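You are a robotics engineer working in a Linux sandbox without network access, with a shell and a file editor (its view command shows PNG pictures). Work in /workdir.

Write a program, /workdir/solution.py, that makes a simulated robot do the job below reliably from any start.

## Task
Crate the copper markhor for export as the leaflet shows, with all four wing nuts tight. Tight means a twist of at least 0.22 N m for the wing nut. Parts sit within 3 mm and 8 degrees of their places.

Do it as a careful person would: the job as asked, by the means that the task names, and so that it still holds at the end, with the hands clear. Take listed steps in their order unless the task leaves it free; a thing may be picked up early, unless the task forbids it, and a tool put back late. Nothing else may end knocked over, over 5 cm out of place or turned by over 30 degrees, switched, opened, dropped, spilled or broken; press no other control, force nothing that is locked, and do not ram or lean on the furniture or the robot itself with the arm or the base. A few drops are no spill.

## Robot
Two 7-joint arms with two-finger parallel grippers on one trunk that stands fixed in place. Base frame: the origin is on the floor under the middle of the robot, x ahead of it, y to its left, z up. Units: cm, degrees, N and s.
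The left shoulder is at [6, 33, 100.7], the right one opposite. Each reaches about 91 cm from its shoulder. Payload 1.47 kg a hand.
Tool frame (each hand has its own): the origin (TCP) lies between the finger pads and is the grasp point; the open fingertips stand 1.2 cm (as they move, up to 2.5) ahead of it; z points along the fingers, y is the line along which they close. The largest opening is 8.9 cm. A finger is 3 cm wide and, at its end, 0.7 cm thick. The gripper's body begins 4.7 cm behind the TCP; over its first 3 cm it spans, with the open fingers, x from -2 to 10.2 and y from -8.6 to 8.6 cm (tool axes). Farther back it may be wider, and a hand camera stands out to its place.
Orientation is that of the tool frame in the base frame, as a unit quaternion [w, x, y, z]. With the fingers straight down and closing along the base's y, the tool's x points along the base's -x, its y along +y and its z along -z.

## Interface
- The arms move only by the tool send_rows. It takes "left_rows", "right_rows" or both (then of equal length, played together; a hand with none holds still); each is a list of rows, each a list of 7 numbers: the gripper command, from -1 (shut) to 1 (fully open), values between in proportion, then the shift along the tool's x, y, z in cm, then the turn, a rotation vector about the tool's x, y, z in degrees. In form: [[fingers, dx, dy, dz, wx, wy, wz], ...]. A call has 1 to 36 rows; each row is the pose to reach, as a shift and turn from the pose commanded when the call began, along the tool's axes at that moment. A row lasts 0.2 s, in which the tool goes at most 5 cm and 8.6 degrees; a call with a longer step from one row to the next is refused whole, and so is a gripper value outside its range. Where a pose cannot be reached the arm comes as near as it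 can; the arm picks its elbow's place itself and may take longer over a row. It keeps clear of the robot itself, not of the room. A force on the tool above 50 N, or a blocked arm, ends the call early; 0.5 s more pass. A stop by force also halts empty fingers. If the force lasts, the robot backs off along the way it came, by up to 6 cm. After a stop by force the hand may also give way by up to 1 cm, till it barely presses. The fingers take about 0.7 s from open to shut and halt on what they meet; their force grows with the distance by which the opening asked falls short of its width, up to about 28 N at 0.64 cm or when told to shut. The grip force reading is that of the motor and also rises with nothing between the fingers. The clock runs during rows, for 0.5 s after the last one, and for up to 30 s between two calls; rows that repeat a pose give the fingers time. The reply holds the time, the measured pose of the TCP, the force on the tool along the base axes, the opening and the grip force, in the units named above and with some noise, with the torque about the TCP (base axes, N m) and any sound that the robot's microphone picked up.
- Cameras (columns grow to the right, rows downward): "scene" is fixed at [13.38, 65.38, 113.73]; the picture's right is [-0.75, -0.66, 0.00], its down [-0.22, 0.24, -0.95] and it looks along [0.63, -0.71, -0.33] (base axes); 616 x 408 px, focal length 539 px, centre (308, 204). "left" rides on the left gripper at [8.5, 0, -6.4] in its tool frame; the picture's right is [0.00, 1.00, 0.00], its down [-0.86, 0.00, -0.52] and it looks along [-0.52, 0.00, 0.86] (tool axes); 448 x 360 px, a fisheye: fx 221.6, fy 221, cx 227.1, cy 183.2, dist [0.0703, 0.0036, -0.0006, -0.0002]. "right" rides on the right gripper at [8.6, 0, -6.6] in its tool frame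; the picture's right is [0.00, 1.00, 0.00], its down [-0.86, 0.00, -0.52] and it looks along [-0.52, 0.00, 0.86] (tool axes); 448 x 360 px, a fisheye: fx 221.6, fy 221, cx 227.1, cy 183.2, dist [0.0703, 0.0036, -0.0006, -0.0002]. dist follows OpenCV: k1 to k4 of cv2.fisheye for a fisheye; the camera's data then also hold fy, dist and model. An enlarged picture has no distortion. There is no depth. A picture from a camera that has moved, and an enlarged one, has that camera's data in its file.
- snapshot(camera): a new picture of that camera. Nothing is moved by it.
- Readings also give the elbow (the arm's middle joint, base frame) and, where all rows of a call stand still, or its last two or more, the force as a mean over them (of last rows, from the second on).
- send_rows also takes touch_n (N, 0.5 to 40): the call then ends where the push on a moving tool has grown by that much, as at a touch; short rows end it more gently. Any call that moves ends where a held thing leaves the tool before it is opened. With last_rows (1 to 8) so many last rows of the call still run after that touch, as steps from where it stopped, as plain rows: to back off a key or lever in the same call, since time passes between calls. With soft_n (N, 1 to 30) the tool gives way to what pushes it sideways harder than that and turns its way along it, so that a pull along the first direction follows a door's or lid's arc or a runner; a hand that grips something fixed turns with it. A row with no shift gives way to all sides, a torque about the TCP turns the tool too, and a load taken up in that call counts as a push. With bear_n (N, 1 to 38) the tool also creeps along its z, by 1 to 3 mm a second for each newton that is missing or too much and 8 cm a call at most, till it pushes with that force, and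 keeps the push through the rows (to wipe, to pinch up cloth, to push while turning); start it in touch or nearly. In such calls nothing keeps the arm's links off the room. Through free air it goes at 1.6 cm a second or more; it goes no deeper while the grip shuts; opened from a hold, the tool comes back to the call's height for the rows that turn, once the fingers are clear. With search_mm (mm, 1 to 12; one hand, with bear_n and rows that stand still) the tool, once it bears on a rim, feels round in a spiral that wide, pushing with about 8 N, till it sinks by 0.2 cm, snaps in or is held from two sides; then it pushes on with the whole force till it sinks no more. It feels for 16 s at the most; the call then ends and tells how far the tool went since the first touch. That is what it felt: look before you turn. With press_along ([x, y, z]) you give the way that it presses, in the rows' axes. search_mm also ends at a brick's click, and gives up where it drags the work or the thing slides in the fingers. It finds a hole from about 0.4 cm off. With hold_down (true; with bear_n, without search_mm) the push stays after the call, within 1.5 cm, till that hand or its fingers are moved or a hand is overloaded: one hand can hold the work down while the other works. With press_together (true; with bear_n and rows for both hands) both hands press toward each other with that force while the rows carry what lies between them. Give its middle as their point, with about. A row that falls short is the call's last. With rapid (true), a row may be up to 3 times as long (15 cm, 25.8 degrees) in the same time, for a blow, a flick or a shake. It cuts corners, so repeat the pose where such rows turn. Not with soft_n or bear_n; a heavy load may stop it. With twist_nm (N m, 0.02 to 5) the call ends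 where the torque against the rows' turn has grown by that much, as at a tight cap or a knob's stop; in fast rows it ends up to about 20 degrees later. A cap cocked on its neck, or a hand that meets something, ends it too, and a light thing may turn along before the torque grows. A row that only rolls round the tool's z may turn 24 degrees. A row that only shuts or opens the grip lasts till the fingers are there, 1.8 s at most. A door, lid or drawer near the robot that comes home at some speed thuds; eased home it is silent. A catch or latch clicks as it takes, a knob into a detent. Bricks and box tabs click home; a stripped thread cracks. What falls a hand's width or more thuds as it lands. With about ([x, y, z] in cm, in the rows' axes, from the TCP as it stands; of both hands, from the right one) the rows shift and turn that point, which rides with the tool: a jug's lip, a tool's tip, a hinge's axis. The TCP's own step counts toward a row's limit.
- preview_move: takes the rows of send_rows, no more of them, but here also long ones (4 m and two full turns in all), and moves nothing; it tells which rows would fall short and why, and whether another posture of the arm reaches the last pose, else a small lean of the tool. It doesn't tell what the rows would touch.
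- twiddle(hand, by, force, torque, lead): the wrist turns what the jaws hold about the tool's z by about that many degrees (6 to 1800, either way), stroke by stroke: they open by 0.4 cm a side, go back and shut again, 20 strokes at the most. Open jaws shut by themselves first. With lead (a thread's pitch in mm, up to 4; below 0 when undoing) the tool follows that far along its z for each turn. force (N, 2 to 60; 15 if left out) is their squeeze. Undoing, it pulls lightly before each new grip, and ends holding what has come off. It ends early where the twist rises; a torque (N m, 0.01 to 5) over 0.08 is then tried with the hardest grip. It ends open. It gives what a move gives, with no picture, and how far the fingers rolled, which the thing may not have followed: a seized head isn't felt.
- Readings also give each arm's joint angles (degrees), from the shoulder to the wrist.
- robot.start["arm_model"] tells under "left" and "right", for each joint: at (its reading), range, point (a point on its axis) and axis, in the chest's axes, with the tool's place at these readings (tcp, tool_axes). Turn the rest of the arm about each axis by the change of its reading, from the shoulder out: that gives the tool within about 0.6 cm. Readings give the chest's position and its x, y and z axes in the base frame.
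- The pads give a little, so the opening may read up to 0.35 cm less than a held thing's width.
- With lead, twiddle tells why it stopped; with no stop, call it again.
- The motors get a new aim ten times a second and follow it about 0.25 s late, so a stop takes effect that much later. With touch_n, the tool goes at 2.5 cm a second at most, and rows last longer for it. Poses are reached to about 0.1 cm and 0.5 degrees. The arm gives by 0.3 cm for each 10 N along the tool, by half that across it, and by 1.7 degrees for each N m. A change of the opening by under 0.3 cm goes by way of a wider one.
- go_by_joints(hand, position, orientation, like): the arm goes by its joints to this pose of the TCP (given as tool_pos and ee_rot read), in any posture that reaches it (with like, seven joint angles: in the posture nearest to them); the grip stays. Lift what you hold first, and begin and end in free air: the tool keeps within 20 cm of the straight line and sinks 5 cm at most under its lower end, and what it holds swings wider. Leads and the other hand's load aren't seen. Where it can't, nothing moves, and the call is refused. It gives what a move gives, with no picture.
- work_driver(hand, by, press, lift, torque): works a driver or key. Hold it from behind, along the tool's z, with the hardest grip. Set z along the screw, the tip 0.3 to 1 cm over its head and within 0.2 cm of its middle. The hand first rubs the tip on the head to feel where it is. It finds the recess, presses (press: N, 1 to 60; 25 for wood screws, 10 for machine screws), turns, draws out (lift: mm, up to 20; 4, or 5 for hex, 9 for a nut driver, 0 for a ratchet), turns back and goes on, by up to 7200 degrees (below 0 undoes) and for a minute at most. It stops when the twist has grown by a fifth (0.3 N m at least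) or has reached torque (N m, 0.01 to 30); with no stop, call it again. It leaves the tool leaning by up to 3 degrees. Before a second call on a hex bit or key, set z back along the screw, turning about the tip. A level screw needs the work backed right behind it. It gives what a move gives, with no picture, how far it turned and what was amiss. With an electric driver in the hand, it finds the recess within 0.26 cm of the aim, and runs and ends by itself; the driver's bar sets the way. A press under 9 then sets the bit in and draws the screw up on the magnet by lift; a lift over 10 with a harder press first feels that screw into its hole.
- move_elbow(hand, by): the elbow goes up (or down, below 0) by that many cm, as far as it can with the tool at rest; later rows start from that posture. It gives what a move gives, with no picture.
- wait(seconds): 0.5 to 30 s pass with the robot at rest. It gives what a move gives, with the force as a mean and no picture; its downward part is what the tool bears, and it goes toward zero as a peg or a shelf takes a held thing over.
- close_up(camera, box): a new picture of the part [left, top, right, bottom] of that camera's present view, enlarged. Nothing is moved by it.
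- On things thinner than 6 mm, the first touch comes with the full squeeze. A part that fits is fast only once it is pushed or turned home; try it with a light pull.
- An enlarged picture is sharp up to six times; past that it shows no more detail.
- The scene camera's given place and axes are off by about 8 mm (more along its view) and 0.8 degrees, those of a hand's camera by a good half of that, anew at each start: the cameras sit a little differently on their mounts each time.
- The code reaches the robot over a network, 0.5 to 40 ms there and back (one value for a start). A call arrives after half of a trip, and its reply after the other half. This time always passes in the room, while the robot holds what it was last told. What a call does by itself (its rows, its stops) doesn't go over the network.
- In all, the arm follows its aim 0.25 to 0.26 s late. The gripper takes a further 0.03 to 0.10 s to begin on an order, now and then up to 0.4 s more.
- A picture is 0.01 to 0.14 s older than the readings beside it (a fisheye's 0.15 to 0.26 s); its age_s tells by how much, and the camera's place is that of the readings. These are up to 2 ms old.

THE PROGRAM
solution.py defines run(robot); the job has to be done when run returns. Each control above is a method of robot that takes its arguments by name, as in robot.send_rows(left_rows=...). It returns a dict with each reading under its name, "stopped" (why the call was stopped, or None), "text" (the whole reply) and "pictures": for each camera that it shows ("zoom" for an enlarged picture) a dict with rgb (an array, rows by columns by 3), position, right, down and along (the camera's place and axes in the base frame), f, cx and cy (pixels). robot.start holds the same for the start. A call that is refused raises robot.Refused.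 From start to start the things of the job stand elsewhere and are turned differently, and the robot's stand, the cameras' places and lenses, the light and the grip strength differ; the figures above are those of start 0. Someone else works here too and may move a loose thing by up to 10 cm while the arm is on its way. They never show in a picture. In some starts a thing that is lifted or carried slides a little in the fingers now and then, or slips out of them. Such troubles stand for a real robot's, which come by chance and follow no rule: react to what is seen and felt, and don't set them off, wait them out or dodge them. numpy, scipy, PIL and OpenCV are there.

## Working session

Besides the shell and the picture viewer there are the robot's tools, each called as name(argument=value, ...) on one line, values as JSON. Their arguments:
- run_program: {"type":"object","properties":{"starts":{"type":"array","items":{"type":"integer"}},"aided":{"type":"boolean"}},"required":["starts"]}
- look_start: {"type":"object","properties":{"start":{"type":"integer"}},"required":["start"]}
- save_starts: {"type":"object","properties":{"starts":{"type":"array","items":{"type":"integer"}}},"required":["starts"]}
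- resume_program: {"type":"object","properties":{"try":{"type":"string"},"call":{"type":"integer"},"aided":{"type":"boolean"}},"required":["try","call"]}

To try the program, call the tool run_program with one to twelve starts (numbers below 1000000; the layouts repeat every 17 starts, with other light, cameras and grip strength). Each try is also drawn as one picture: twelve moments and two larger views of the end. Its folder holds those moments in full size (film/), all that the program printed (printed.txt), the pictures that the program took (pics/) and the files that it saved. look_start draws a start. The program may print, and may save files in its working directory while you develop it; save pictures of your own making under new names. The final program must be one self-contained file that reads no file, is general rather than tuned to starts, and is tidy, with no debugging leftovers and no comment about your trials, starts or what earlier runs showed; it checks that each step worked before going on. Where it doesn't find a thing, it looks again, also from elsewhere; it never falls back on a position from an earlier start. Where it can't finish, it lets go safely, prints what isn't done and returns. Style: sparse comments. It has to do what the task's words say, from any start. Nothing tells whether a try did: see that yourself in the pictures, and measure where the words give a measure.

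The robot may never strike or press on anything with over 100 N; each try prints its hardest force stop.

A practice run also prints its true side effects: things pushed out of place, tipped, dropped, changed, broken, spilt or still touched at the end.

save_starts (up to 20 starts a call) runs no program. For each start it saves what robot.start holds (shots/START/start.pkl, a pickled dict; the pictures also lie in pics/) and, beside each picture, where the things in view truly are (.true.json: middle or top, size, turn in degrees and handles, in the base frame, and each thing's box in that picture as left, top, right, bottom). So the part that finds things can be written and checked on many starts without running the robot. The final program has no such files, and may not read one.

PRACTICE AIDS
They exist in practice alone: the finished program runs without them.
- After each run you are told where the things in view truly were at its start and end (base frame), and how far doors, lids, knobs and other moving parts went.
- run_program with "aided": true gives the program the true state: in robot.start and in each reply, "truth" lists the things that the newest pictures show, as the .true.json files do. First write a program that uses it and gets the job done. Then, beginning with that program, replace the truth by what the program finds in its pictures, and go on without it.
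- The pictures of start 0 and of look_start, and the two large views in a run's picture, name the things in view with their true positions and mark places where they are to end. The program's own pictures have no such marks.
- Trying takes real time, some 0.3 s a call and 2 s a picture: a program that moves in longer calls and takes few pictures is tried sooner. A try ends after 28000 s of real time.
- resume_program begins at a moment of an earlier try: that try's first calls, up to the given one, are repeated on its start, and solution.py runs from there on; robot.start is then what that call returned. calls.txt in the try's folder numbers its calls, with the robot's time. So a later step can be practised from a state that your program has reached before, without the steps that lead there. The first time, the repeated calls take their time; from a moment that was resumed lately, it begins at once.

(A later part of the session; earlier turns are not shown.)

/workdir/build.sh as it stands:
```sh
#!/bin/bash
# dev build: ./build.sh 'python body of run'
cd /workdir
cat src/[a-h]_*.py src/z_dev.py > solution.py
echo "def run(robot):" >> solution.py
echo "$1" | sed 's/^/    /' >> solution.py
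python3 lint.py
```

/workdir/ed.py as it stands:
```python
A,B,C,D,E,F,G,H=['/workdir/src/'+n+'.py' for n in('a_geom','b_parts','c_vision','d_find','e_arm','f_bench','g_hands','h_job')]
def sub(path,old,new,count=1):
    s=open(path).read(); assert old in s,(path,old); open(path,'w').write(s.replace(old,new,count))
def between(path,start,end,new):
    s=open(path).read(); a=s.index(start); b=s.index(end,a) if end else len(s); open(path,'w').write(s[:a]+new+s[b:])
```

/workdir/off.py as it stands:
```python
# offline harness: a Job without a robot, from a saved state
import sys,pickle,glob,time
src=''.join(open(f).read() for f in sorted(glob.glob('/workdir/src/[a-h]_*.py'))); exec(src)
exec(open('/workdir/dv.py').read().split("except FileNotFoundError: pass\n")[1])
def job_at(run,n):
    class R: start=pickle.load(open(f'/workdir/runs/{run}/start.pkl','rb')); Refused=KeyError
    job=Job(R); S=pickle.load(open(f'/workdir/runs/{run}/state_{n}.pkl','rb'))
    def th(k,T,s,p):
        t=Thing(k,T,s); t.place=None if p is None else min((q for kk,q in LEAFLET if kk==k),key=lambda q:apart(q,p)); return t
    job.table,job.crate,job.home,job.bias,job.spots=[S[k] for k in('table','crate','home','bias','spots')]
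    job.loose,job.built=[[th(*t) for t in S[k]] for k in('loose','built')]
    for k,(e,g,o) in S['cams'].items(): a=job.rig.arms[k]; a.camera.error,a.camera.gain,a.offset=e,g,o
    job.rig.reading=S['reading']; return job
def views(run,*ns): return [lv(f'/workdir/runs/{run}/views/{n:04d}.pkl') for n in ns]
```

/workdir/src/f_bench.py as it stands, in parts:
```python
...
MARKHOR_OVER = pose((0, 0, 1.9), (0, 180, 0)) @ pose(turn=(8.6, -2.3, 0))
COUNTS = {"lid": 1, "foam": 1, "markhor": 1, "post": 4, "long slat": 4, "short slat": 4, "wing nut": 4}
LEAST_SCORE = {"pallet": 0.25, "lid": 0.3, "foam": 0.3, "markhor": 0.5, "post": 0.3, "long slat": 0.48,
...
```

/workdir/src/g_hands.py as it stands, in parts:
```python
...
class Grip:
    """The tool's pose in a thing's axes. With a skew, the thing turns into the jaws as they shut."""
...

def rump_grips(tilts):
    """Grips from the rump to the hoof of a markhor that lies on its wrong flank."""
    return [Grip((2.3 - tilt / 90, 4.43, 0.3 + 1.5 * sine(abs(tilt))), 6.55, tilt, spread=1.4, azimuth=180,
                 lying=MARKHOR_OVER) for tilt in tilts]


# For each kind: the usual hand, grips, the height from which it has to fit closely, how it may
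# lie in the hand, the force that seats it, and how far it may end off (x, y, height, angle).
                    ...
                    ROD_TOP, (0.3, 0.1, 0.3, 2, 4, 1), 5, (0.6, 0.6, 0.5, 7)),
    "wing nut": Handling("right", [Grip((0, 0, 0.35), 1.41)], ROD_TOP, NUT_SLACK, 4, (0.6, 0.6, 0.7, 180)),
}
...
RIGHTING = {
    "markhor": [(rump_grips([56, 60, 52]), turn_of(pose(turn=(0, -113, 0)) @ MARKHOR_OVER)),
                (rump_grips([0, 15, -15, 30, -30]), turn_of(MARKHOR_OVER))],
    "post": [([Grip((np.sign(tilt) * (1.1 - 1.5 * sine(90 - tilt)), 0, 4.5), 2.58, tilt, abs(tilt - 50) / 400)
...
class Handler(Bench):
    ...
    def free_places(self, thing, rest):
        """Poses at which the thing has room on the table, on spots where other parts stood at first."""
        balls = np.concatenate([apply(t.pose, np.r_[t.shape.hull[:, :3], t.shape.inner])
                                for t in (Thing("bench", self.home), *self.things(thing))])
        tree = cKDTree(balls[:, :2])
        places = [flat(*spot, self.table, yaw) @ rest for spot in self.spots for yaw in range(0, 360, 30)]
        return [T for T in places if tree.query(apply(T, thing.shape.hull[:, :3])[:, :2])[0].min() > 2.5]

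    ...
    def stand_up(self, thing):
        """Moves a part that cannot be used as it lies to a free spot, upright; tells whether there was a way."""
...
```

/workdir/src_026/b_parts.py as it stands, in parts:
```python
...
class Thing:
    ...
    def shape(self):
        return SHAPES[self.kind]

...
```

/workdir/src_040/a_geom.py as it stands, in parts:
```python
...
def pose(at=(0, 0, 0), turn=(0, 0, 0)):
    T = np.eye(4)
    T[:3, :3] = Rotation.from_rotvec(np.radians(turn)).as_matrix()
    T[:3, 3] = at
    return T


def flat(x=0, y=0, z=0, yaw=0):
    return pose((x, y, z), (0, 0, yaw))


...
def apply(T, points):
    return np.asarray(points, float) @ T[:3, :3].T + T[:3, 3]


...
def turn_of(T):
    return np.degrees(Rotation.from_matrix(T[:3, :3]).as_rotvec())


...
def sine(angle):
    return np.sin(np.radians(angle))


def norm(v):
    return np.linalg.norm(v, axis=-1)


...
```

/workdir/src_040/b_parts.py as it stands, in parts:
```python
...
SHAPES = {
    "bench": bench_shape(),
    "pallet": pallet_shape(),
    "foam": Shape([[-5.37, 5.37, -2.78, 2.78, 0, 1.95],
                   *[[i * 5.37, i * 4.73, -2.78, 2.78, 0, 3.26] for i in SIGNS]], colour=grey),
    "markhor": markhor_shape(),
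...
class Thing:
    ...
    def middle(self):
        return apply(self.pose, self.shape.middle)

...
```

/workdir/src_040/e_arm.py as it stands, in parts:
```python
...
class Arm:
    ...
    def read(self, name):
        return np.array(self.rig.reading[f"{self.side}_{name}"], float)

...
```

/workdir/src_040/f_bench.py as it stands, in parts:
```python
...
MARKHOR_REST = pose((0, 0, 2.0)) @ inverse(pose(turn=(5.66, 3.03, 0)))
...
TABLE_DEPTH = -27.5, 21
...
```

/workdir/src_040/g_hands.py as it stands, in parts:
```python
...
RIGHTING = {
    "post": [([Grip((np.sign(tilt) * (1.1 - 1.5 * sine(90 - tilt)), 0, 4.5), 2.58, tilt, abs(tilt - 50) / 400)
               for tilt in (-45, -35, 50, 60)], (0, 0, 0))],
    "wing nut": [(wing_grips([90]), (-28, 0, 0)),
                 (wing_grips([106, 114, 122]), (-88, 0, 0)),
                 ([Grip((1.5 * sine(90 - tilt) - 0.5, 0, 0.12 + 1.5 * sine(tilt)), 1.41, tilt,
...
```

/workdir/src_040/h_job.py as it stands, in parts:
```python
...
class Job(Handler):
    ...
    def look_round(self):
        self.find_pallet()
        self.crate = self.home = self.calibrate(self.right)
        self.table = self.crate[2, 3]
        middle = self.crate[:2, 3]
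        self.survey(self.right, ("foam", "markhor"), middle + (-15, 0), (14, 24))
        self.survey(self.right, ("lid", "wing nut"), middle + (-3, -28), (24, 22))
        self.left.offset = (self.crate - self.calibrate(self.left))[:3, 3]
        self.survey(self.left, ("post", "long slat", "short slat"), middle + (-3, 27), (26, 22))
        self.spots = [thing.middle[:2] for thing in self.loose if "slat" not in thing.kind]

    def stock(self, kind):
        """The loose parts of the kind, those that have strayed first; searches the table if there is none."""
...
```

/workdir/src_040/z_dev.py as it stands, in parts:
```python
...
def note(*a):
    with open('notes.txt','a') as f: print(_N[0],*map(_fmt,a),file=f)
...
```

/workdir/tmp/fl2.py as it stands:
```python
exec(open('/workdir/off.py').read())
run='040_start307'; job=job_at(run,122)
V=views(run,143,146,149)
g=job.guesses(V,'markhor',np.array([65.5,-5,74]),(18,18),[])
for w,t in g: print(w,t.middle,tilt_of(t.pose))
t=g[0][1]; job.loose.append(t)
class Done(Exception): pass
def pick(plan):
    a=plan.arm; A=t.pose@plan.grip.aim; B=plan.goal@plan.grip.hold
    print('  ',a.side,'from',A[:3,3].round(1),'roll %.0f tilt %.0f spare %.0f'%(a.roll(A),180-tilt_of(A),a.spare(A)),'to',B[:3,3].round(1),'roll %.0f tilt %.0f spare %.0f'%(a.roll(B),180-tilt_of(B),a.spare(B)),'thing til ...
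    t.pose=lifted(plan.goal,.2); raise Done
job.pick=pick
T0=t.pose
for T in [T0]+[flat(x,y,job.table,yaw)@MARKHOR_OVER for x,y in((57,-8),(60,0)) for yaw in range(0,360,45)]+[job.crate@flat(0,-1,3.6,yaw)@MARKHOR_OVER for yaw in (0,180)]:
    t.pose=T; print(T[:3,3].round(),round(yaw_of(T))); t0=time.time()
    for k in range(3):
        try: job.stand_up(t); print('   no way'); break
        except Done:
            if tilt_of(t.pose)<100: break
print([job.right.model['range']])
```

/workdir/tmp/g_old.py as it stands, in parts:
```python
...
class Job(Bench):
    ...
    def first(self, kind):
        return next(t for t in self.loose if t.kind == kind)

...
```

```bash
cd /workdir; python3 - <<'EOF'
from ed import *
between(G,'def rump_grips','# For each kind: the usual hand','''def rump_grips(tilts, azimuths):
    """Grips from the rump to the hoof of a markhor that lies on its wrong flank."""
    return [Grip((2.3 - abs(tilt) / 90, 4.43, 0.3 + 1.5 * sine(abs(tilt))), 6.55, tilt, 0, 1.4, azimuth,
                 lying=MARKHOR_OVER) for tilt in tilts for azimuth in azimuths]


''')
sub(G,"rump_grips([56, 60, 52])","rump_grips([56, 60, 52], [180])")
sub(G,"rump_grips([0, 15, -15, 30, -30])","rump_grips([0, 15, -15, 30, -30], [180, 0])")
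sub(G,'''        return [T for T in places if tree.query(apply(T, thing.shape.hull[:, :3])[:, :2])[0].min() > 2.5]''','''        hulls = [apply(T, thing.shape.hull[:, :3])[:, :2] for T in places]
        edge = self.home[0, 3] + TABLE_DEPTH[0]
        return [T for T, hull in zip(places, hulls) if min(tree.query(hull)[0].min(), hull[:, 0].min() - edge) > 2.5]''')
sub(H,'''if "slat" not in thing.kind]
''','''if "slat" not in thing.kind] + [middle + (-17, 0)]
''')
sub(G,'"""Poses at which the thing has room on the table, on spots where other parts stood at first."""','"""Poses at which the thing has room on the table, on spots that are known to be flat."""')
EOF
sed -i 's/^t=g\[0\]/job.spots.append(job.home[:2,3]+(-17,0)); t=g[0]/; s/for w,t in g:/for w,t in g[:1]:/' tmp/fl2.py; python3 tmp/fl2.py | grep -v choose | cut -c1-140 | head -64; for d in runs/040_*; do echo $d; grep -E "TROUBLE|traced|rod |sight wing|off wing|felt|examine" $d/notes.txt | awk '$1>560' | sed 's/wing nut//g' | cut -c1-60 | paste - - - - - - - | sed 's/|[^>]*>/>/g' ; done
```

```text
0.6842940974986788 [ 54.35 -10.28  75.54] 171.10750884969244
[ 54. -10.  76.] -178
   right from [56.3 -5.9 76. ] roll -26 tilt 0 spare 15 to [54.3  1.1 75.8] roll 115 tilt 0 spare 13 thing tilt 171 yaw -30 [ 28.  35.  -0. 
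   left from [53.5  1.5 76.4] roll 4 tilt 56 spare 29 to [52.3 -6.2 80. ] roll -110 tilt 57 spare 15 thing tilt 65 yaw 30 [ 37.  44.  -1. 13
[57. -8. 76.] -180
   right from [59.3 -3.6 76. ] roll -29 tilt 0 spare 12 to [54.3  1.1 75.8] roll 115 tilt 0 spare 13 thing tilt 171 yaw -30 [29. 42. -0. 93.
   left from [53.5  1.5 76.4] roll 4 tilt 56 spare 29 to [52.3 -6.2 80. ] roll -110 tilt 57 spare 15 thing tilt 65 yaw 30 [ 37.  44.  -1. 13
[57. -8. 76.] -135
   right from [55.5 -3.2 76. ] roll 14 tilt 0 spare 15 to [54.3  1.1 75.8] roll 115 tilt 0 spare 13 thing tilt 171 yaw -30 [ 31.  36.  -0. 1
   left from [53.5  1.5 76.4] roll 4 tilt 56 spare 29 to [52.3 -6.2 80. ] roll -110 tilt 57 spare 15 thing tilt 65 yaw 30 [ 37.  44.  -1. 13
[57. -8. 76.] -90
   right from [52.6 -4.7 76.4] roll -121 tilt 56 spare 3 to [ 55.7 -13.6  80. ] roll -51 tilt 57 spare 2 thing tilt 65 yaw 150 [ 51.  66.  -
[57. -8. 76.] -45
   right from [51.6 -8.8 76.4] roll -73 tilt 56 spare 22 to [ 55.7 -13.6  80. ] roll -51 tilt 57 spare 2 thing tilt 65 yaw 150 [ 57.  36. -1
[57. -8. 76.] 0
   left from [ 53.7 -12.4  76.4] roll 44 tilt 56 spare 17 to [52.3 -6.2 80. ] roll -110 tilt 57 spare 15 thing tilt 65 yaw 30 [ 70.  46. -21
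[57. -8. 76.] 45
   right from [ 57.8 -13.4  76.4] roll 24 tilt 56 spare 30 to [ 55.7 -13.6  80. ] roll -51 tilt 57 spare 2 thing tilt 65 yaw 150 [ -3.  45. 
[57. -8. 76.] 90
   right from [ 61.4 -11.3  76.4] roll 69 tilt 60 spare 16 to [ 55.7 -13.6  80.1] roll -51 tilt 53 spare 3 thing tilt 65 yaw 150 [  -8.   47
[57. -8. 76.] 135
   right from [61.8 -6.5 76. ] roll 110 tilt 0 spare 11 to [58.9 -9.8 75.8] roll 6 tilt 0 spare 15 thing tilt 171 yaw 30 [  25.   43.   -0. 
   right from [ 58.  -10.2  76.4] roll 6 tilt 56 spare 29 to [ 55.7 -13.6  80. ] roll -51 tilt 57 spare 2 thing tilt 65 yaw 150 [ 18.  44.  
[60.  0. 76.] -180
   right from [62.3  4.4 76. ] roll 146 tilt 0 spare 5 to [58.9 -9.8 75.8] roll 6 tilt 0 spare 15 thing tilt 171 yaw 30 [  34.   55.   -0.  
   right from [ 58.  -10.2  76.4] roll 6 tilt 56 spare 29 to [ 55.7 -13.6  80. ] roll -51 tilt 57 spare 2 thing tilt 65 yaw 150 [ 18.  44.  
[60.  0. 76.] -135
   left from [58.   4.3 76.4] roll -106 tilt 15 spare 14 to [54.9  0.7 76.1] roll 3 tilt 15 spare 7 thing tilt 171 yaw -30 [ 38.  38.  -5. 1
   left from [53.5  1.5 76.4] roll 4 tilt 56 spare 29 to [52.3 -6.2 80. ] roll -110 tilt 57 spare 15 thing tilt 65 yaw 30 [ 37.  44.  -1. 13
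[60.  0. 76.] -90
   left from [55.6  2.3 76. ] roll -58 tilt 0 spare 14 to [54.3  1.1 75.8] roll 3 tilt 0 spare 15 thing tilt 171 yaw -30 [ 32.  37.   0. 100
   left from [53.5  1.5 76.4] roll 4 tilt 56 spare 29 to [52.3 -6.2 80. ] roll -110 tilt 57 spare 15 thing tilt 65 yaw 30 [ 37.  44.  -1. 13
[60.  0. 76.] -45
   left from [54.6 -0.8 76.4] roll -10 tilt 56 spare 27 to [52.3 -6.2 80. ] roll -110 tilt 57 spare 15 thing tilt 65 yaw 30 [ 25.  46.   2. 
[60.  0. 76.] 0
   right from [56.7 -4.4 76.4] roll -29 tilt 56 spare 27 to [ 55.7 -13.6  80. ] roll -51 tilt 57 spare 2 thing tilt 65 yaw 150 [ 69.  51. -2
[60.  0. 76.] 45
   right from [60.8 -5.4 76.4] roll 18 tilt 56 spare 25 to [ 55.7 -13.6  80. ] roll -51 tilt 57 spare 2 thing tilt 65 yaw 150 [ 10.  48.   5
[60.  0. 76.] 90
   right from [64.4 -2.6 76.4] roll 63 tilt 15 spare 9 to [58.6 -9.9 76.1] roll 6 tilt 15 spare 21 thing tilt 171 yaw 30 [ 20.  47.   5.  85
   right from [ 58.  -10.2  76.4] roll 6 tilt 56 spare 29 to [ 55.7 -13.6  80. ] roll -51 tilt 57 spare 2 thing tilt 65 yaw 150 [ 18.  44.  
[60.  0. 76.] 135
   no way
[76. -6. 79.] -180
   right from [76.7 -1.5 80.1] roll -24 tilt 30 spare 5 to [55.4  0.4 76.3] roll 116 tilt 30 spare 6 thing tilt 171 yaw -30 [ 31.  57.  -8. 
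   left from [53.5  1.5 76.4] roll 4 tilt 56 spare 29 to [52.3 -6.2 80. ] roll -110 tilt 57 spare 15 thing tilt 65 yaw 30 [ 37.  44.  -1. 13
[76. -6. 79.] 0
   right from [ 73.4 -10.4  79.6] roll -18 tilt 0 spare 1 to [58.9 -9.8 75.8] roll 6 tilt 0 spare 15 thing tilt 171 yaw 30 [19. 64. -0. 46. 
   right from [ 58.  -10.2  76.4] roll 6 tilt 56 spare 29 to [ 55.7 -13.6  80. ] roll -51 tilt 57 spare 2 thing tilt 65 yaw 150 [ 18.  44.  
[[[-175.0, 175.0], [-116.0, 118.0], [-175.0, 175.0], [-3.0, 181.0], [-175.0, 175.0], [-95.0, 178.0], [-175.0, 175.0]]]
runs/040_start201
668 traced 1.14 <-0.37 -0.13 0.00>	679 rod 0.79 [-0.04 -0.06 -0.00]	679 sight  0.89 <-0.10 -0.08 0.06>	688 sight  0.88 <-0.01 -0.09 0.02>	688   off  [0.13 0.01 0.12 1.74]	694 sight  0.93 <-0.06 0.04 -0.03>	694   off  [0.00 0.07 0.16 48.36]
707 traced 1.06 <-0.32 -0.22 0.00>	717 rod 0.82 [0.24 -0.05 0.00]	717 sight  0.92 <-0.05 -0.09 -0.01>	725 sight  0.91 <-0.01 -0.09 -0.01>	725   off  [0.33 0.16 0.05 0.96]	731 sight  0.90 <-0.29 -0.09 -0.01>	731   off  [0.30 0.12 0.19 39.36]
744 traced 1.10 <-0.29 -0.20 0.00>	754 rod 0.74 [0.15 0.11 -0.00]	754 sight  0.92 <-0.05 -0.12 0.02>	760 sight  0.96 <-0.02 -0.08 0.04>	760   off  [0.22 0.18 0.12 1.55]	766 sight  0.95 <-0.16 -0.14 0.01>	766   off  [0.20 0.03 0.23 32.05]
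779 traced 1.06 <0.05 0.26 0.00>	788 rod 0.82 [-0.07 -0.20 0.00]	788 sight  0.89 <-0.13 -0.04 0.07>	792 felt [0.06 -0.27 -0.65] [0.10 0.00 1.00]	797 sight  1.01 <0.03 -0.07 0.08>	797   off  [0.39 0.03 0.17 1.98]	803 sight  0.97 <-0.27 0.03 -0.01>
803   off  [0.13 0.24 0.19 52.56]						
runs/040_start206
620 traced 1.11 <-0.11 -0.33 0.00>	631 rod 0.82 [0.07 -0.15 0.00]	631 sight  0.95 <-0.05 -0.08 -0.01>	635 felt [-0.03 -0.01 -0.55] [0.10 1.20 0.60]	640 sight  0.99 <0.04 0.01 -0.00>	640   off  [0.11 0.08 0.04 1.20]	646 sight  0.95 <-0.14 0.08 -0.01>
646   off  [0.04 0.17 0.20 49.51]	659 traced 1.04 <-0.07 0.33 0.00>	670 rod 0.79 [0.26 -0.08 -0.00]	670 sight  0.94 <-0.12 -0.02 -0.01>	678 sight  0.98 <0.04 -0.04 0.00>	678   off  [0.31 0.11 0.06 1.83]	684 sight  0.95 <-0.23 -0.08 -0.02>
684   off  [0.27 0.10 0.22 37.14]	697 traced 1.15 <-0.22 -0.27 0.00>	707 rod 0.71 [0.16 -0.05 -0.00]	707 sight  0.96 <-0.07 -0.02 0.04>	717 sight  1.01 <0.01 -0.03 -0.00>	717   off  [0.21 0.06 0.06 0.91]	723 sight  0.92 <-0.15 -0.04 0.02>
723   off  [0.14 0.05 0.21 33.10]	736 traced 1.10 <-0.17 -0.30 0.00>	747 rod 0.83 [0.09 -0.17 -0.00]	747 sight  0.94 <-0.13 0.01 -0.03>	756 sight  1.01 <-0.02 -0.02 0.00>	756   off  [0.34 0.02 0.06 0.49]	762 sight  1.00 <-0.27 0.01 -0.00>
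762   off  [0.16 0.23 0.20 53.66]						
runs/040_start208
681 traced 1.11 <0.05 -0.35 0.00>	691 rod 0.82 [-0.09 -0.20 -0.00]	691 sight  0.90 <0.03 0.06 -0.07>	699 sight  0.97 <-0.09 0.04 -0.04>	699   off  [0.25 0.20 0.13 1.59]	705 sight  0.97 <-0.13 0.18 -0.03>	705   off  [0.04 0.23 0.17 47.02]
718 traced 1.01 <-0.41 0.25 -0.00>	730 rod 0.79 [0.02 -0.01 0.00]	730 sight  0.96 <-0.02 0.02 0.00>	737 sight  0.99 <-0.03 0.04 0.00>	737   off  [0.14 0.02 0.09 0.64]	743 sight  0.88 <-0.02 -0.02 0.00>	743   off  [0.01 0.00 0.22 35.78]
756 traced 1.09 <-0.29 0.20 0.00>	767 rod 0.79 [-0.08 -0.10 -0.00]	767 sight  0.88 <-0.08 0.01 0.04>	777 sight  0.93 <0.03 0.02 -0.00>	777   off  [0.09 0.05 0.04 0.98]	783 sight  0.91 <0.15 0.03 -0.01>	783   off  [0.12 0.00 0.20 30.19]
796 traced 1.10 <0.03 -0.24 0.00>	801 TROUBLE the  slipped out of the right hand	825 examine  0.97 [59.58 -29.78 74.99] 0.56	836 traced 1.08 <0.05 0.03 -0.00>	847 rod 0.92 [0.04 -0.09 0.00]	847 sight  0.87 <0.11 0.08 -0.07>	850 felt [-0.06 0.02 -0.51] [0.70 0.70 0.90]
855 sight  0.91 <-0.06 0.06 -0.10>	855   off  [0.06 0.00 0.15 1.09]	861 sight  0.95 <-0.14 -0.04 0.02>	861   off  [0.13 0.11 0.25 51.61]			
runs/040_start300
671 traced 1.13 <-0.26 -0.05 0.00>	682 rod 0.99 [0.09 -0.08 0.00]	682 sight  0.93 <-0.24 -0.04 0.07>	690 felt [0.21 -0.28 -0.62] [0.10 0.00 0.20]	695 sight  1.02 <-0.02 0.05 -0.01>	695   off  [0.41 0.02 0.18 3.84]	701 sight  0.94 <-0.27 0.02 0.01>
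701   off  [0.20 0.20 0.21 45.01]	714 traced 1.02 <-0.07 -0.18 0.00>	723 rod 0.78 [0.24 -0.02 -0.00]	723 sight  0.95 <-0.06 0.03 -0.04>	733 sight  1.01 <0.00 0.04 0.00>	733   off  [0.34 0.12 0.03 1.35]	739 sight  0.95 <-0.28 -0.12 -0.00>
739   off  [0.30 0.04 0.19 33.85]	752 traced 1.06 <-0.25 -0.00 0.00>	764 rod 0.78 [0.08 0.01 -0.00]	764 sight  0.96 <-0.08 0.03 0.05>	772 felt [0.16 -0.14 -0.64] [1.50 0.60 -0.30]	777 sight  1.00 <-0.08 0.01 -0.05>	777   off  [0.47 0.06 0.31 2.51]
783 sight  0.99 <-0.21 -0.06 -0.01>	783   off  [0.20 0.03 0.18 25.53]	796 traced 1.13 <-0.31 0.00 0.00>	806 rod 0.85 [0.23 -0.19 0.00]	806 sight  0.99 <-0.23 0.01 -0.01>	814 felt [0.12 -0.21 -0.66] [-0.80 -1.00 1.20]	819 sight  0.99 <0.04 0.01 0.08>
819   off  [0.48 0.09 0.14 1.18]	825 sight  1.01 <-0.28 -0.06 0.03>	825   off  [0.25 0.18 0.23 47.91]				
runs/040_start301
623 traced 1.16 <-0.29 -0.18 0.00>	634 rod 0.84 [-0.17 -0.08 0.00]	634 sight  0.97 <-0.10 0.04 0.00>	643 sight  1.01 <0.01 0.03 -0.00>	643   off  [0.01 0.18 0.08 1.69]	649 sight  0.95 <0.02 0.18 -0.02>	649   off  [0.15 0.10 0.19 45.79]
662 traced 1.06 <-0.08 -0.27 0.00>	675 rod 0.86 [0.09 -0.08 0.00]	675 sight  0.99 <0.01 0.03 -0.03>	682 felt [-0.05 -0.09 -0.52] [0.80 0.30 0.90]	687 sight  0.97 <-0.05 0.04 0.00>	687   off  [0.22 0.02 0.06 0.58]	693 sight  0.98 <-0.18 0.01 -0.05>
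693   off  [0.12 0.12 0.14 35.29]	706 traced 1.13 <-0.14 -0.33 0.00>	716 rod 0.84 [0.06 0.03 0.00]	716 sight  0.94 <-0.04 0.02 -0.01>	723 felt [0.00 -0.23 -0.63] [1.60 -3.40 2.00]	728 sight  1.01 <-0.07 0.03 -0.05>	728   off  [0.44 0.29 0.03 0.60]
734 sight  0.94 <0.39 -0.28 -0.04>	734   off  [0.20 0.44 0.17 29.97]	747 traced 1.13 <0.10 -0.17 0.00>	757 rod 0.83 [-0.05 -0.17 0.00]	757 sight  0.97 <-0.08 0.03 0.03>	764 sight  1.04 <0.02 0.01 0.03>	764   off  [0.18 0.16 0.09 2.27]
770 sight  1.01 <-0.10 0.17 -0.01>	770   off  [0.05 0.19 0.19 52.15]					
runs/040_start302
604 felt [-0.06 -0.24 -0.62] [0.10 -0.30 -1.50]	628 traced 1.09 <-0.18 -0.22 0.00>	638 rod 0.78 [0.03 -0.14 0.00]	638 sight  0.94 <-0.02 0.08 -0.02>	645 felt [0.01 -0.12 -0.59] [0.50 0.30 0.60]	650 sight  0.99 <-0.05 0.03 0.03>	650   off  [0.28 0.04 0.06 1.21]
656 sight  0.99 <-0.19 0.05 0.01>	656   off  [0.11 0.18 0.22 45.96]	669 traced 1.10 <-0.20 0.02 0.00>	679 rod 0.77 [0.25 -0.09 0.00]	679 sight  0.89 <0.01 0.06 0.08>	685 sight  0.94 <0.01 0.04 -0.00>	685   off  [0.34 0.08 0.13 0.92]
691 sight  0.99 <-0.22 -0.08 -0.03>	691   off  [0.22 0.05 0.19 37.15]	704 traced 0.97 <-0.08 0.22 0.00>	714 rod 0.72 [0.12 -0.05 0.00]	714 sight  0.88 <-0.10 0.03 0.04>	722 felt [-0.19 -0.06 -0.77] [3.20 -0.20 1.00]	727 sight  0.98 <0.09 0.06 0.08>
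727   off  [0.20 0.01 0.06 0.91]	733 sight  0.95 <-0.12 0.03 0.02>	733   off  [0.10 0.07 0.21 29.82]	746 traced 1.08 <-0.32 -0.02 0.00>	757 rod 0.85 [0.19 -0.17 0.00]	757 sight  0.90 <-0.12 0.09 0.07>	764 felt [0.28 -0.23 -0.62] [1.80 0.20 0.60]
769 sight  0.94 <0.06 0.06 0.05>	769   off  [0.50 0.05 0.18 0.66]	775 sight  0.98 <-0.33 -0.04 -0.03>	775   off  [0.23 0.22 0.17 52.33]			
runs/040_start303
678 traced 1.17 <-0.10 -0.40 0.00>	688 rod 0.89 [0.01 -0.20 -0.00]	688 sight  0.97 <-0.17 0.04 -0.01>	695 sight  1.01 <0.04 0.01 0.01>	695   off  [0.13 0.12 0.08 1.26]	701 sight  0.93 <-0.17 0.13 0.01>	701   off  [0.00 0.20 0.22 49.08]
714 traced 1.19 <-0.11 -0.35 0.00>	724 rod 0.89 [0.04 0.02 -0.00]	724 sight  0.88 <-0.11 0.04 0.00>	729 felt [-0.83 0.25 -0.93] [1.10 -0.20 0.10]	734 sight  0.95 <-0.04 0.06 0.00>	734   off  [0.07 0.01 0.04 2.94]	740 sight  0.94 <-0.09 -0.00 -0.01>
740   off  [0.07 0.04 0.20 40.56]	753 traced 1.07 <-0.10 -0.26 0.00>	764 rod 0.83 [-0.05 -0.00 -0.00]	764 sight  0.92 <-0.15 0.06 0.01>	774 sight  1.01 <-0.01 0.06 0.01>	774   off  [0.02 0.03 0.04 0.58]	780 sight  0.94 <0.02 0.03 -0.01>
780   off  [0.01 0.01 0.20 32.57]	793 traced 1.08 <-0.26 0.20 0.00>	802 rod 0.87 [0.06 -0.14 0.00]	802 sight  0.91 <-0.11 0.09 0.03>	810 felt [0.09 -0.23 -0.44] [-0.20 -4.00 1.00]	815 sight  0.95 <-0.02 -0.04 0.02>	815   off  [0.27 0.05 0.15 1.54]
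821 sight  0.97 <-0.13 -0.01 0.01>	821   off  [0.03 0.13 0.20 53.99]					
runs/040_start304
626 felt [-0.11 -0.51 -0.26] [0.50 0.00 0.40]	650 traced 1.12 <-0.12 -0.14 0.00>	660 rod 0.82 [-0.05 -0.14 0.00]	660 sight  0.95 <-0.06 -0.06 0.04>	664 felt [0.13 -0.17 -0.59] [0.60 0.30 0.50]	669 sight  1.04 <-0.02 0.00 -0.00>	669   off  [0.27 0.16 0.07 0.32]
675 sight  0.93 <-0.18 0.12 0.01>	675   off  [0.02 0.22 0.22 45.97]	688 traced 1.15 <-0.18 -0.07 0.00>	698 rod 0.90 [0.01 -0.00 -0.00]	698 sight  0.92 <-0.05 -0.01 0.06>	706 felt [-0.22 -0.05 -0.75] [1.30 1.30 0.20]	711 sight  1.03 <-0.01 -0.03 0.05>
711   off  [0.14 0.02 0.08 1.42]	717 sight  0.95 <-0.05 0.01 -0.05>	717   off  [0.03 0.02 0.18 36.59]	730 traced 1.09 <-0.23 0.10 0.00>	736 TROUBLE the  was not gripped	760 examine  0.96 [65.18 -38.94 74.96] 0.48	771 traced 1.08 <0.13 0.00 -0.00>
782 rod 0.75 [-0.06 -0.07 -0.00]	782 sight  0.89 <-0.02 -0.02 -0.11>	786 felt [-0.26 0.21 -0.62] [0.40 0.00 0.50]	791 sight  1.00 <-0.21 0.01 -0.10>	791   off  [0.09 0.10 0.12 1.28]	797 sight  0.94 <0.05 0.09 0.02>	797   off  [0.08 0.05 0.23 30.69]
810 traced 1.11 <-0.27 0.04 0.00>	819 rod 0.88 [0.14 -0.15 -0.00]	819 sight  0.98 <-0.15 0.00 0.02>	826 sight  1.06 <-0.03 -0.02 0.04>	826   off  [0.20 0.02 0.03 0.85]	832 sight  0.98 <-0.12 -0.08 0.06>	832   off  [0.12 0.05 0.27 52.25]
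runs/040_start305
616 felt [0.00 0.23 -0.63] [0.90 0.60 -1.90]	640 traced 1.17 <-0.15 -0.24 0.00>	650 rod 0.81 [-0.11 -0.14 0.00]	650 sight  1.02 <-0.02 0.01 0.09>	659 sight  1.06 <-0.00 0.01 -0.00>	659   off  [0.15 0.17 0.09 1.40]	665 sight  1.03 <-0.00 0.17 0.01>
665   off  [0.13 0.10 0.21 48.71]	678 TROUBLE the  is not where it was	702 examine  0.94 [60.85 -29.66 74.97] 1.41	713 traced 1.07 <0.07 0.01 -0.00>	723 rod 0.89 [0.08 -0.06 -0.00]	723 sight  0.93 <0.05 0.04 -0.07>	734 sight  1.01 <-0.11 0.03 -0.06>
734   off  [0.10 0.00 0.14 2.80]	740 sight  0.96 <-0.19 -0.01 -0.02>	740   off  [0.18 0.12 0.20 35.62]	753 traced 1.05 <-0.10 0.21 0.00>	763 rod 0.85 [0.00 0.04 -0.00]	763 sight  0.98 <-0.08 0.02 0.00>	773 sight  1.01 <-0.01 0.06 0.03>
773   off  [0.14 0.02 0.08 1.49]	779 sight  0.93 <-0.05 -0.02 -0.01>	779   off  [0.07 0.01 0.19 32.30]	792 traced 1.16 <-0.37 -0.15 0.00>	803 rod 0.84 [0.01 -0.22 0.00]	803 sight  0.94 <-0.06 0.04 0.04>	810 felt [0.02 -0.19 -0.68] [1.80 0.40 0.80]
815 sight  1.01 <0.02 0.04 0.09>	815   off  [0.29 0.12 0.15 1.47]	821 sight  0.97 <-0.18 0.11 -0.00>	821   off  [0.03 0.21 0.21 51.75]			
runs/040_start306
613 traced 1.11 <-0.08 -0.21 0.00>	624 rod 0.90 [0.03 -0.19 -0.00]	624 sight  0.95 <-0.08 -0.00 0.05>	629 felt [0.05 -0.05 -0.54] [0.20 0.20 -0.50]	634 sight  1.07 <0.12 0.00 0.02>	634   off  [0.23 0.10 0.03 0.99]	640 sight  0.98 <-0.22 0.10 -0.00>
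640   off  [0.07 0.22 0.21 46.04]	653 traced 1.13 <-0.08 0.30 0.00>	663 rod 0.84 [0.10 0.02 0.00]	663 sight  0.96 <-0.06 0.04 -0.03>	673 sight  1.05 <-0.05 0.00 -0.02>	673   off  [0.20 0.07 0.03 0.51]	679 sight  0.95 <-0.13 -0.05 -0.00>
679   off  [0.16 0.06 0.21 35.95]	692 traced 1.14 <-0.19 -0.17 0.00>	703 rod 0.88 [0.07 -0.07 0.00]	703 sight  0.94 <-0.06 0.01 0.04>	710 sight  1.00 <-0.01 0.04 0.03>	710   off  [0.19 0.05 0.11 1.68]	716 sight  0.94 <-0.09 0.03 0.01>
716   off  [0.05 0.06 0.21 29.91]	729 traced 1.18 <-0.28 -0.13 0.00>	739 rod 0.83 [0.04 -0.12 -0.00]	739 sight  0.96 <-0.10 0.02 0.01>	744 felt [0.21 0.01 -0.63] [0.30 1.00 -0.30]	749 sight  1.01 <0.03 0.01 0.03>	749   off  [0.43 0.00 0.16 0.55]
755 sight  0.97 <-0.13 0.02 0.06>	755   off  [0.06 0.13 0.28 51.72]					
runs/040_start307
runs/040_start308
594 traced 1.14 <-0.15 -0.10 0.00>	605 rod 0.82 [-0.04 -0.21 0.00]	605 sight  0.98 <-0.12 -0.03 -0.01>	612 sight  1.05 <0.03 0.04 -0.03>	612   off  [0.20 0.17 0.10 1.72]	618 sight  0.94 <-0.12 0.15 -0.02>	618   off  [0.06 0.17 0.19 48.79]
631 traced 1.03 <-0.14 0.16 0.00>	641 rod 0.84 [0.12 -0.09 -0.00]	641 sight  0.99 <-0.05 0.02 0.00>	651 sight  1.05 <0.01 0.03 0.00>	651   off  [0.24 0.03 0.09 1.69]	657 sight  0.97 <-0.20 -0.02 -0.06>	657   off  [0.18 0.11 0.13 35.34]
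670 traced 1.15 <-0.25 -0.07 0.00>	681 rod 0.83 [0.03 -0.04 -0.00]	681 sight  1.01 <-0.18 0.03 0.02>	688 felt [-0.07 -0.15 -0.64] [3.60 0.50 0.10]	693 sight  1.00 <0.03 0.07 0.08>	693   off  [0.23 0.00 0.22 1.66]	699 sight  0.92 <0.01 0.00 0.01>
699   off  [0.00 0.00 0.21 32.51]	712 traced 1.05 <-0.12 -0.19 0.00>	724 rod 0.93 [0.03 -0.22 0.00]	724 sight  0.92 <-0.11 0.03 -0.00>	728 felt [-0.12 0.03 -0.53] [1.30 0.10 -1.20]	733 sight  1.00 <-0.09 0.01 -0.05>	733   off  [0.26 0.13 0.02 0.34]
739 sight  0.95 <-0.18 0.14 0.03>	739   off  [0.01 0.25 0.24 52.79]					
```

```bash
cd /workdir; python3 - <<'EOF'
from ed import *
sub(G,"NUT_SLACK, 4, (0.6, 0.6, 0.7, 180))","NUT_SLACK, 4, (0.65, 0.6, 0.7, 180))")
EOF
cat >> src/z_dev.py <<'EOF'
def overturn(job):
    adv=job.advance; done=[]
    def advance():
        if len(job.built)==1 and not done:
            done.append(1); m=job.stock('markhor')[0]
            if norm(m.middle[:2]-(56.1,-8.9))<0.55: return adv()
            W=RIGHTING['markhor']; job.wanted=m
            RIGHTING['markhor']=[([Grip((-1.7,4.37,0.3+1.5*sine(t)),6.5,t,0,1.4,lying=MARKHOR_REST) for t in (56,60,52)],turn_of(pose(turn=(0,113,0))@MARKHOR_REST))]
            try: note('OVERTURN',job.stand_up(m))
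            finally: RIGHTING['markhor']=W
            return True
        return adv()
    job.advance=advance
EOF
grep "found markhor" runs/040_start307/notes.txt; python3 -c "
exec(open('off.py').read()); print(SHAPES['markhor'].middle)"; ./build.sh 'job=make_job(robot); overturn(job); until(job,2,4); dev(job.work); job.stand_clear()'
```

```text
30 found markhor 0.64 0.68 <56.34 -9.05 75.75|-5.7 -2.8 1.8>
[-0.16  0.14  0.1 ]
```

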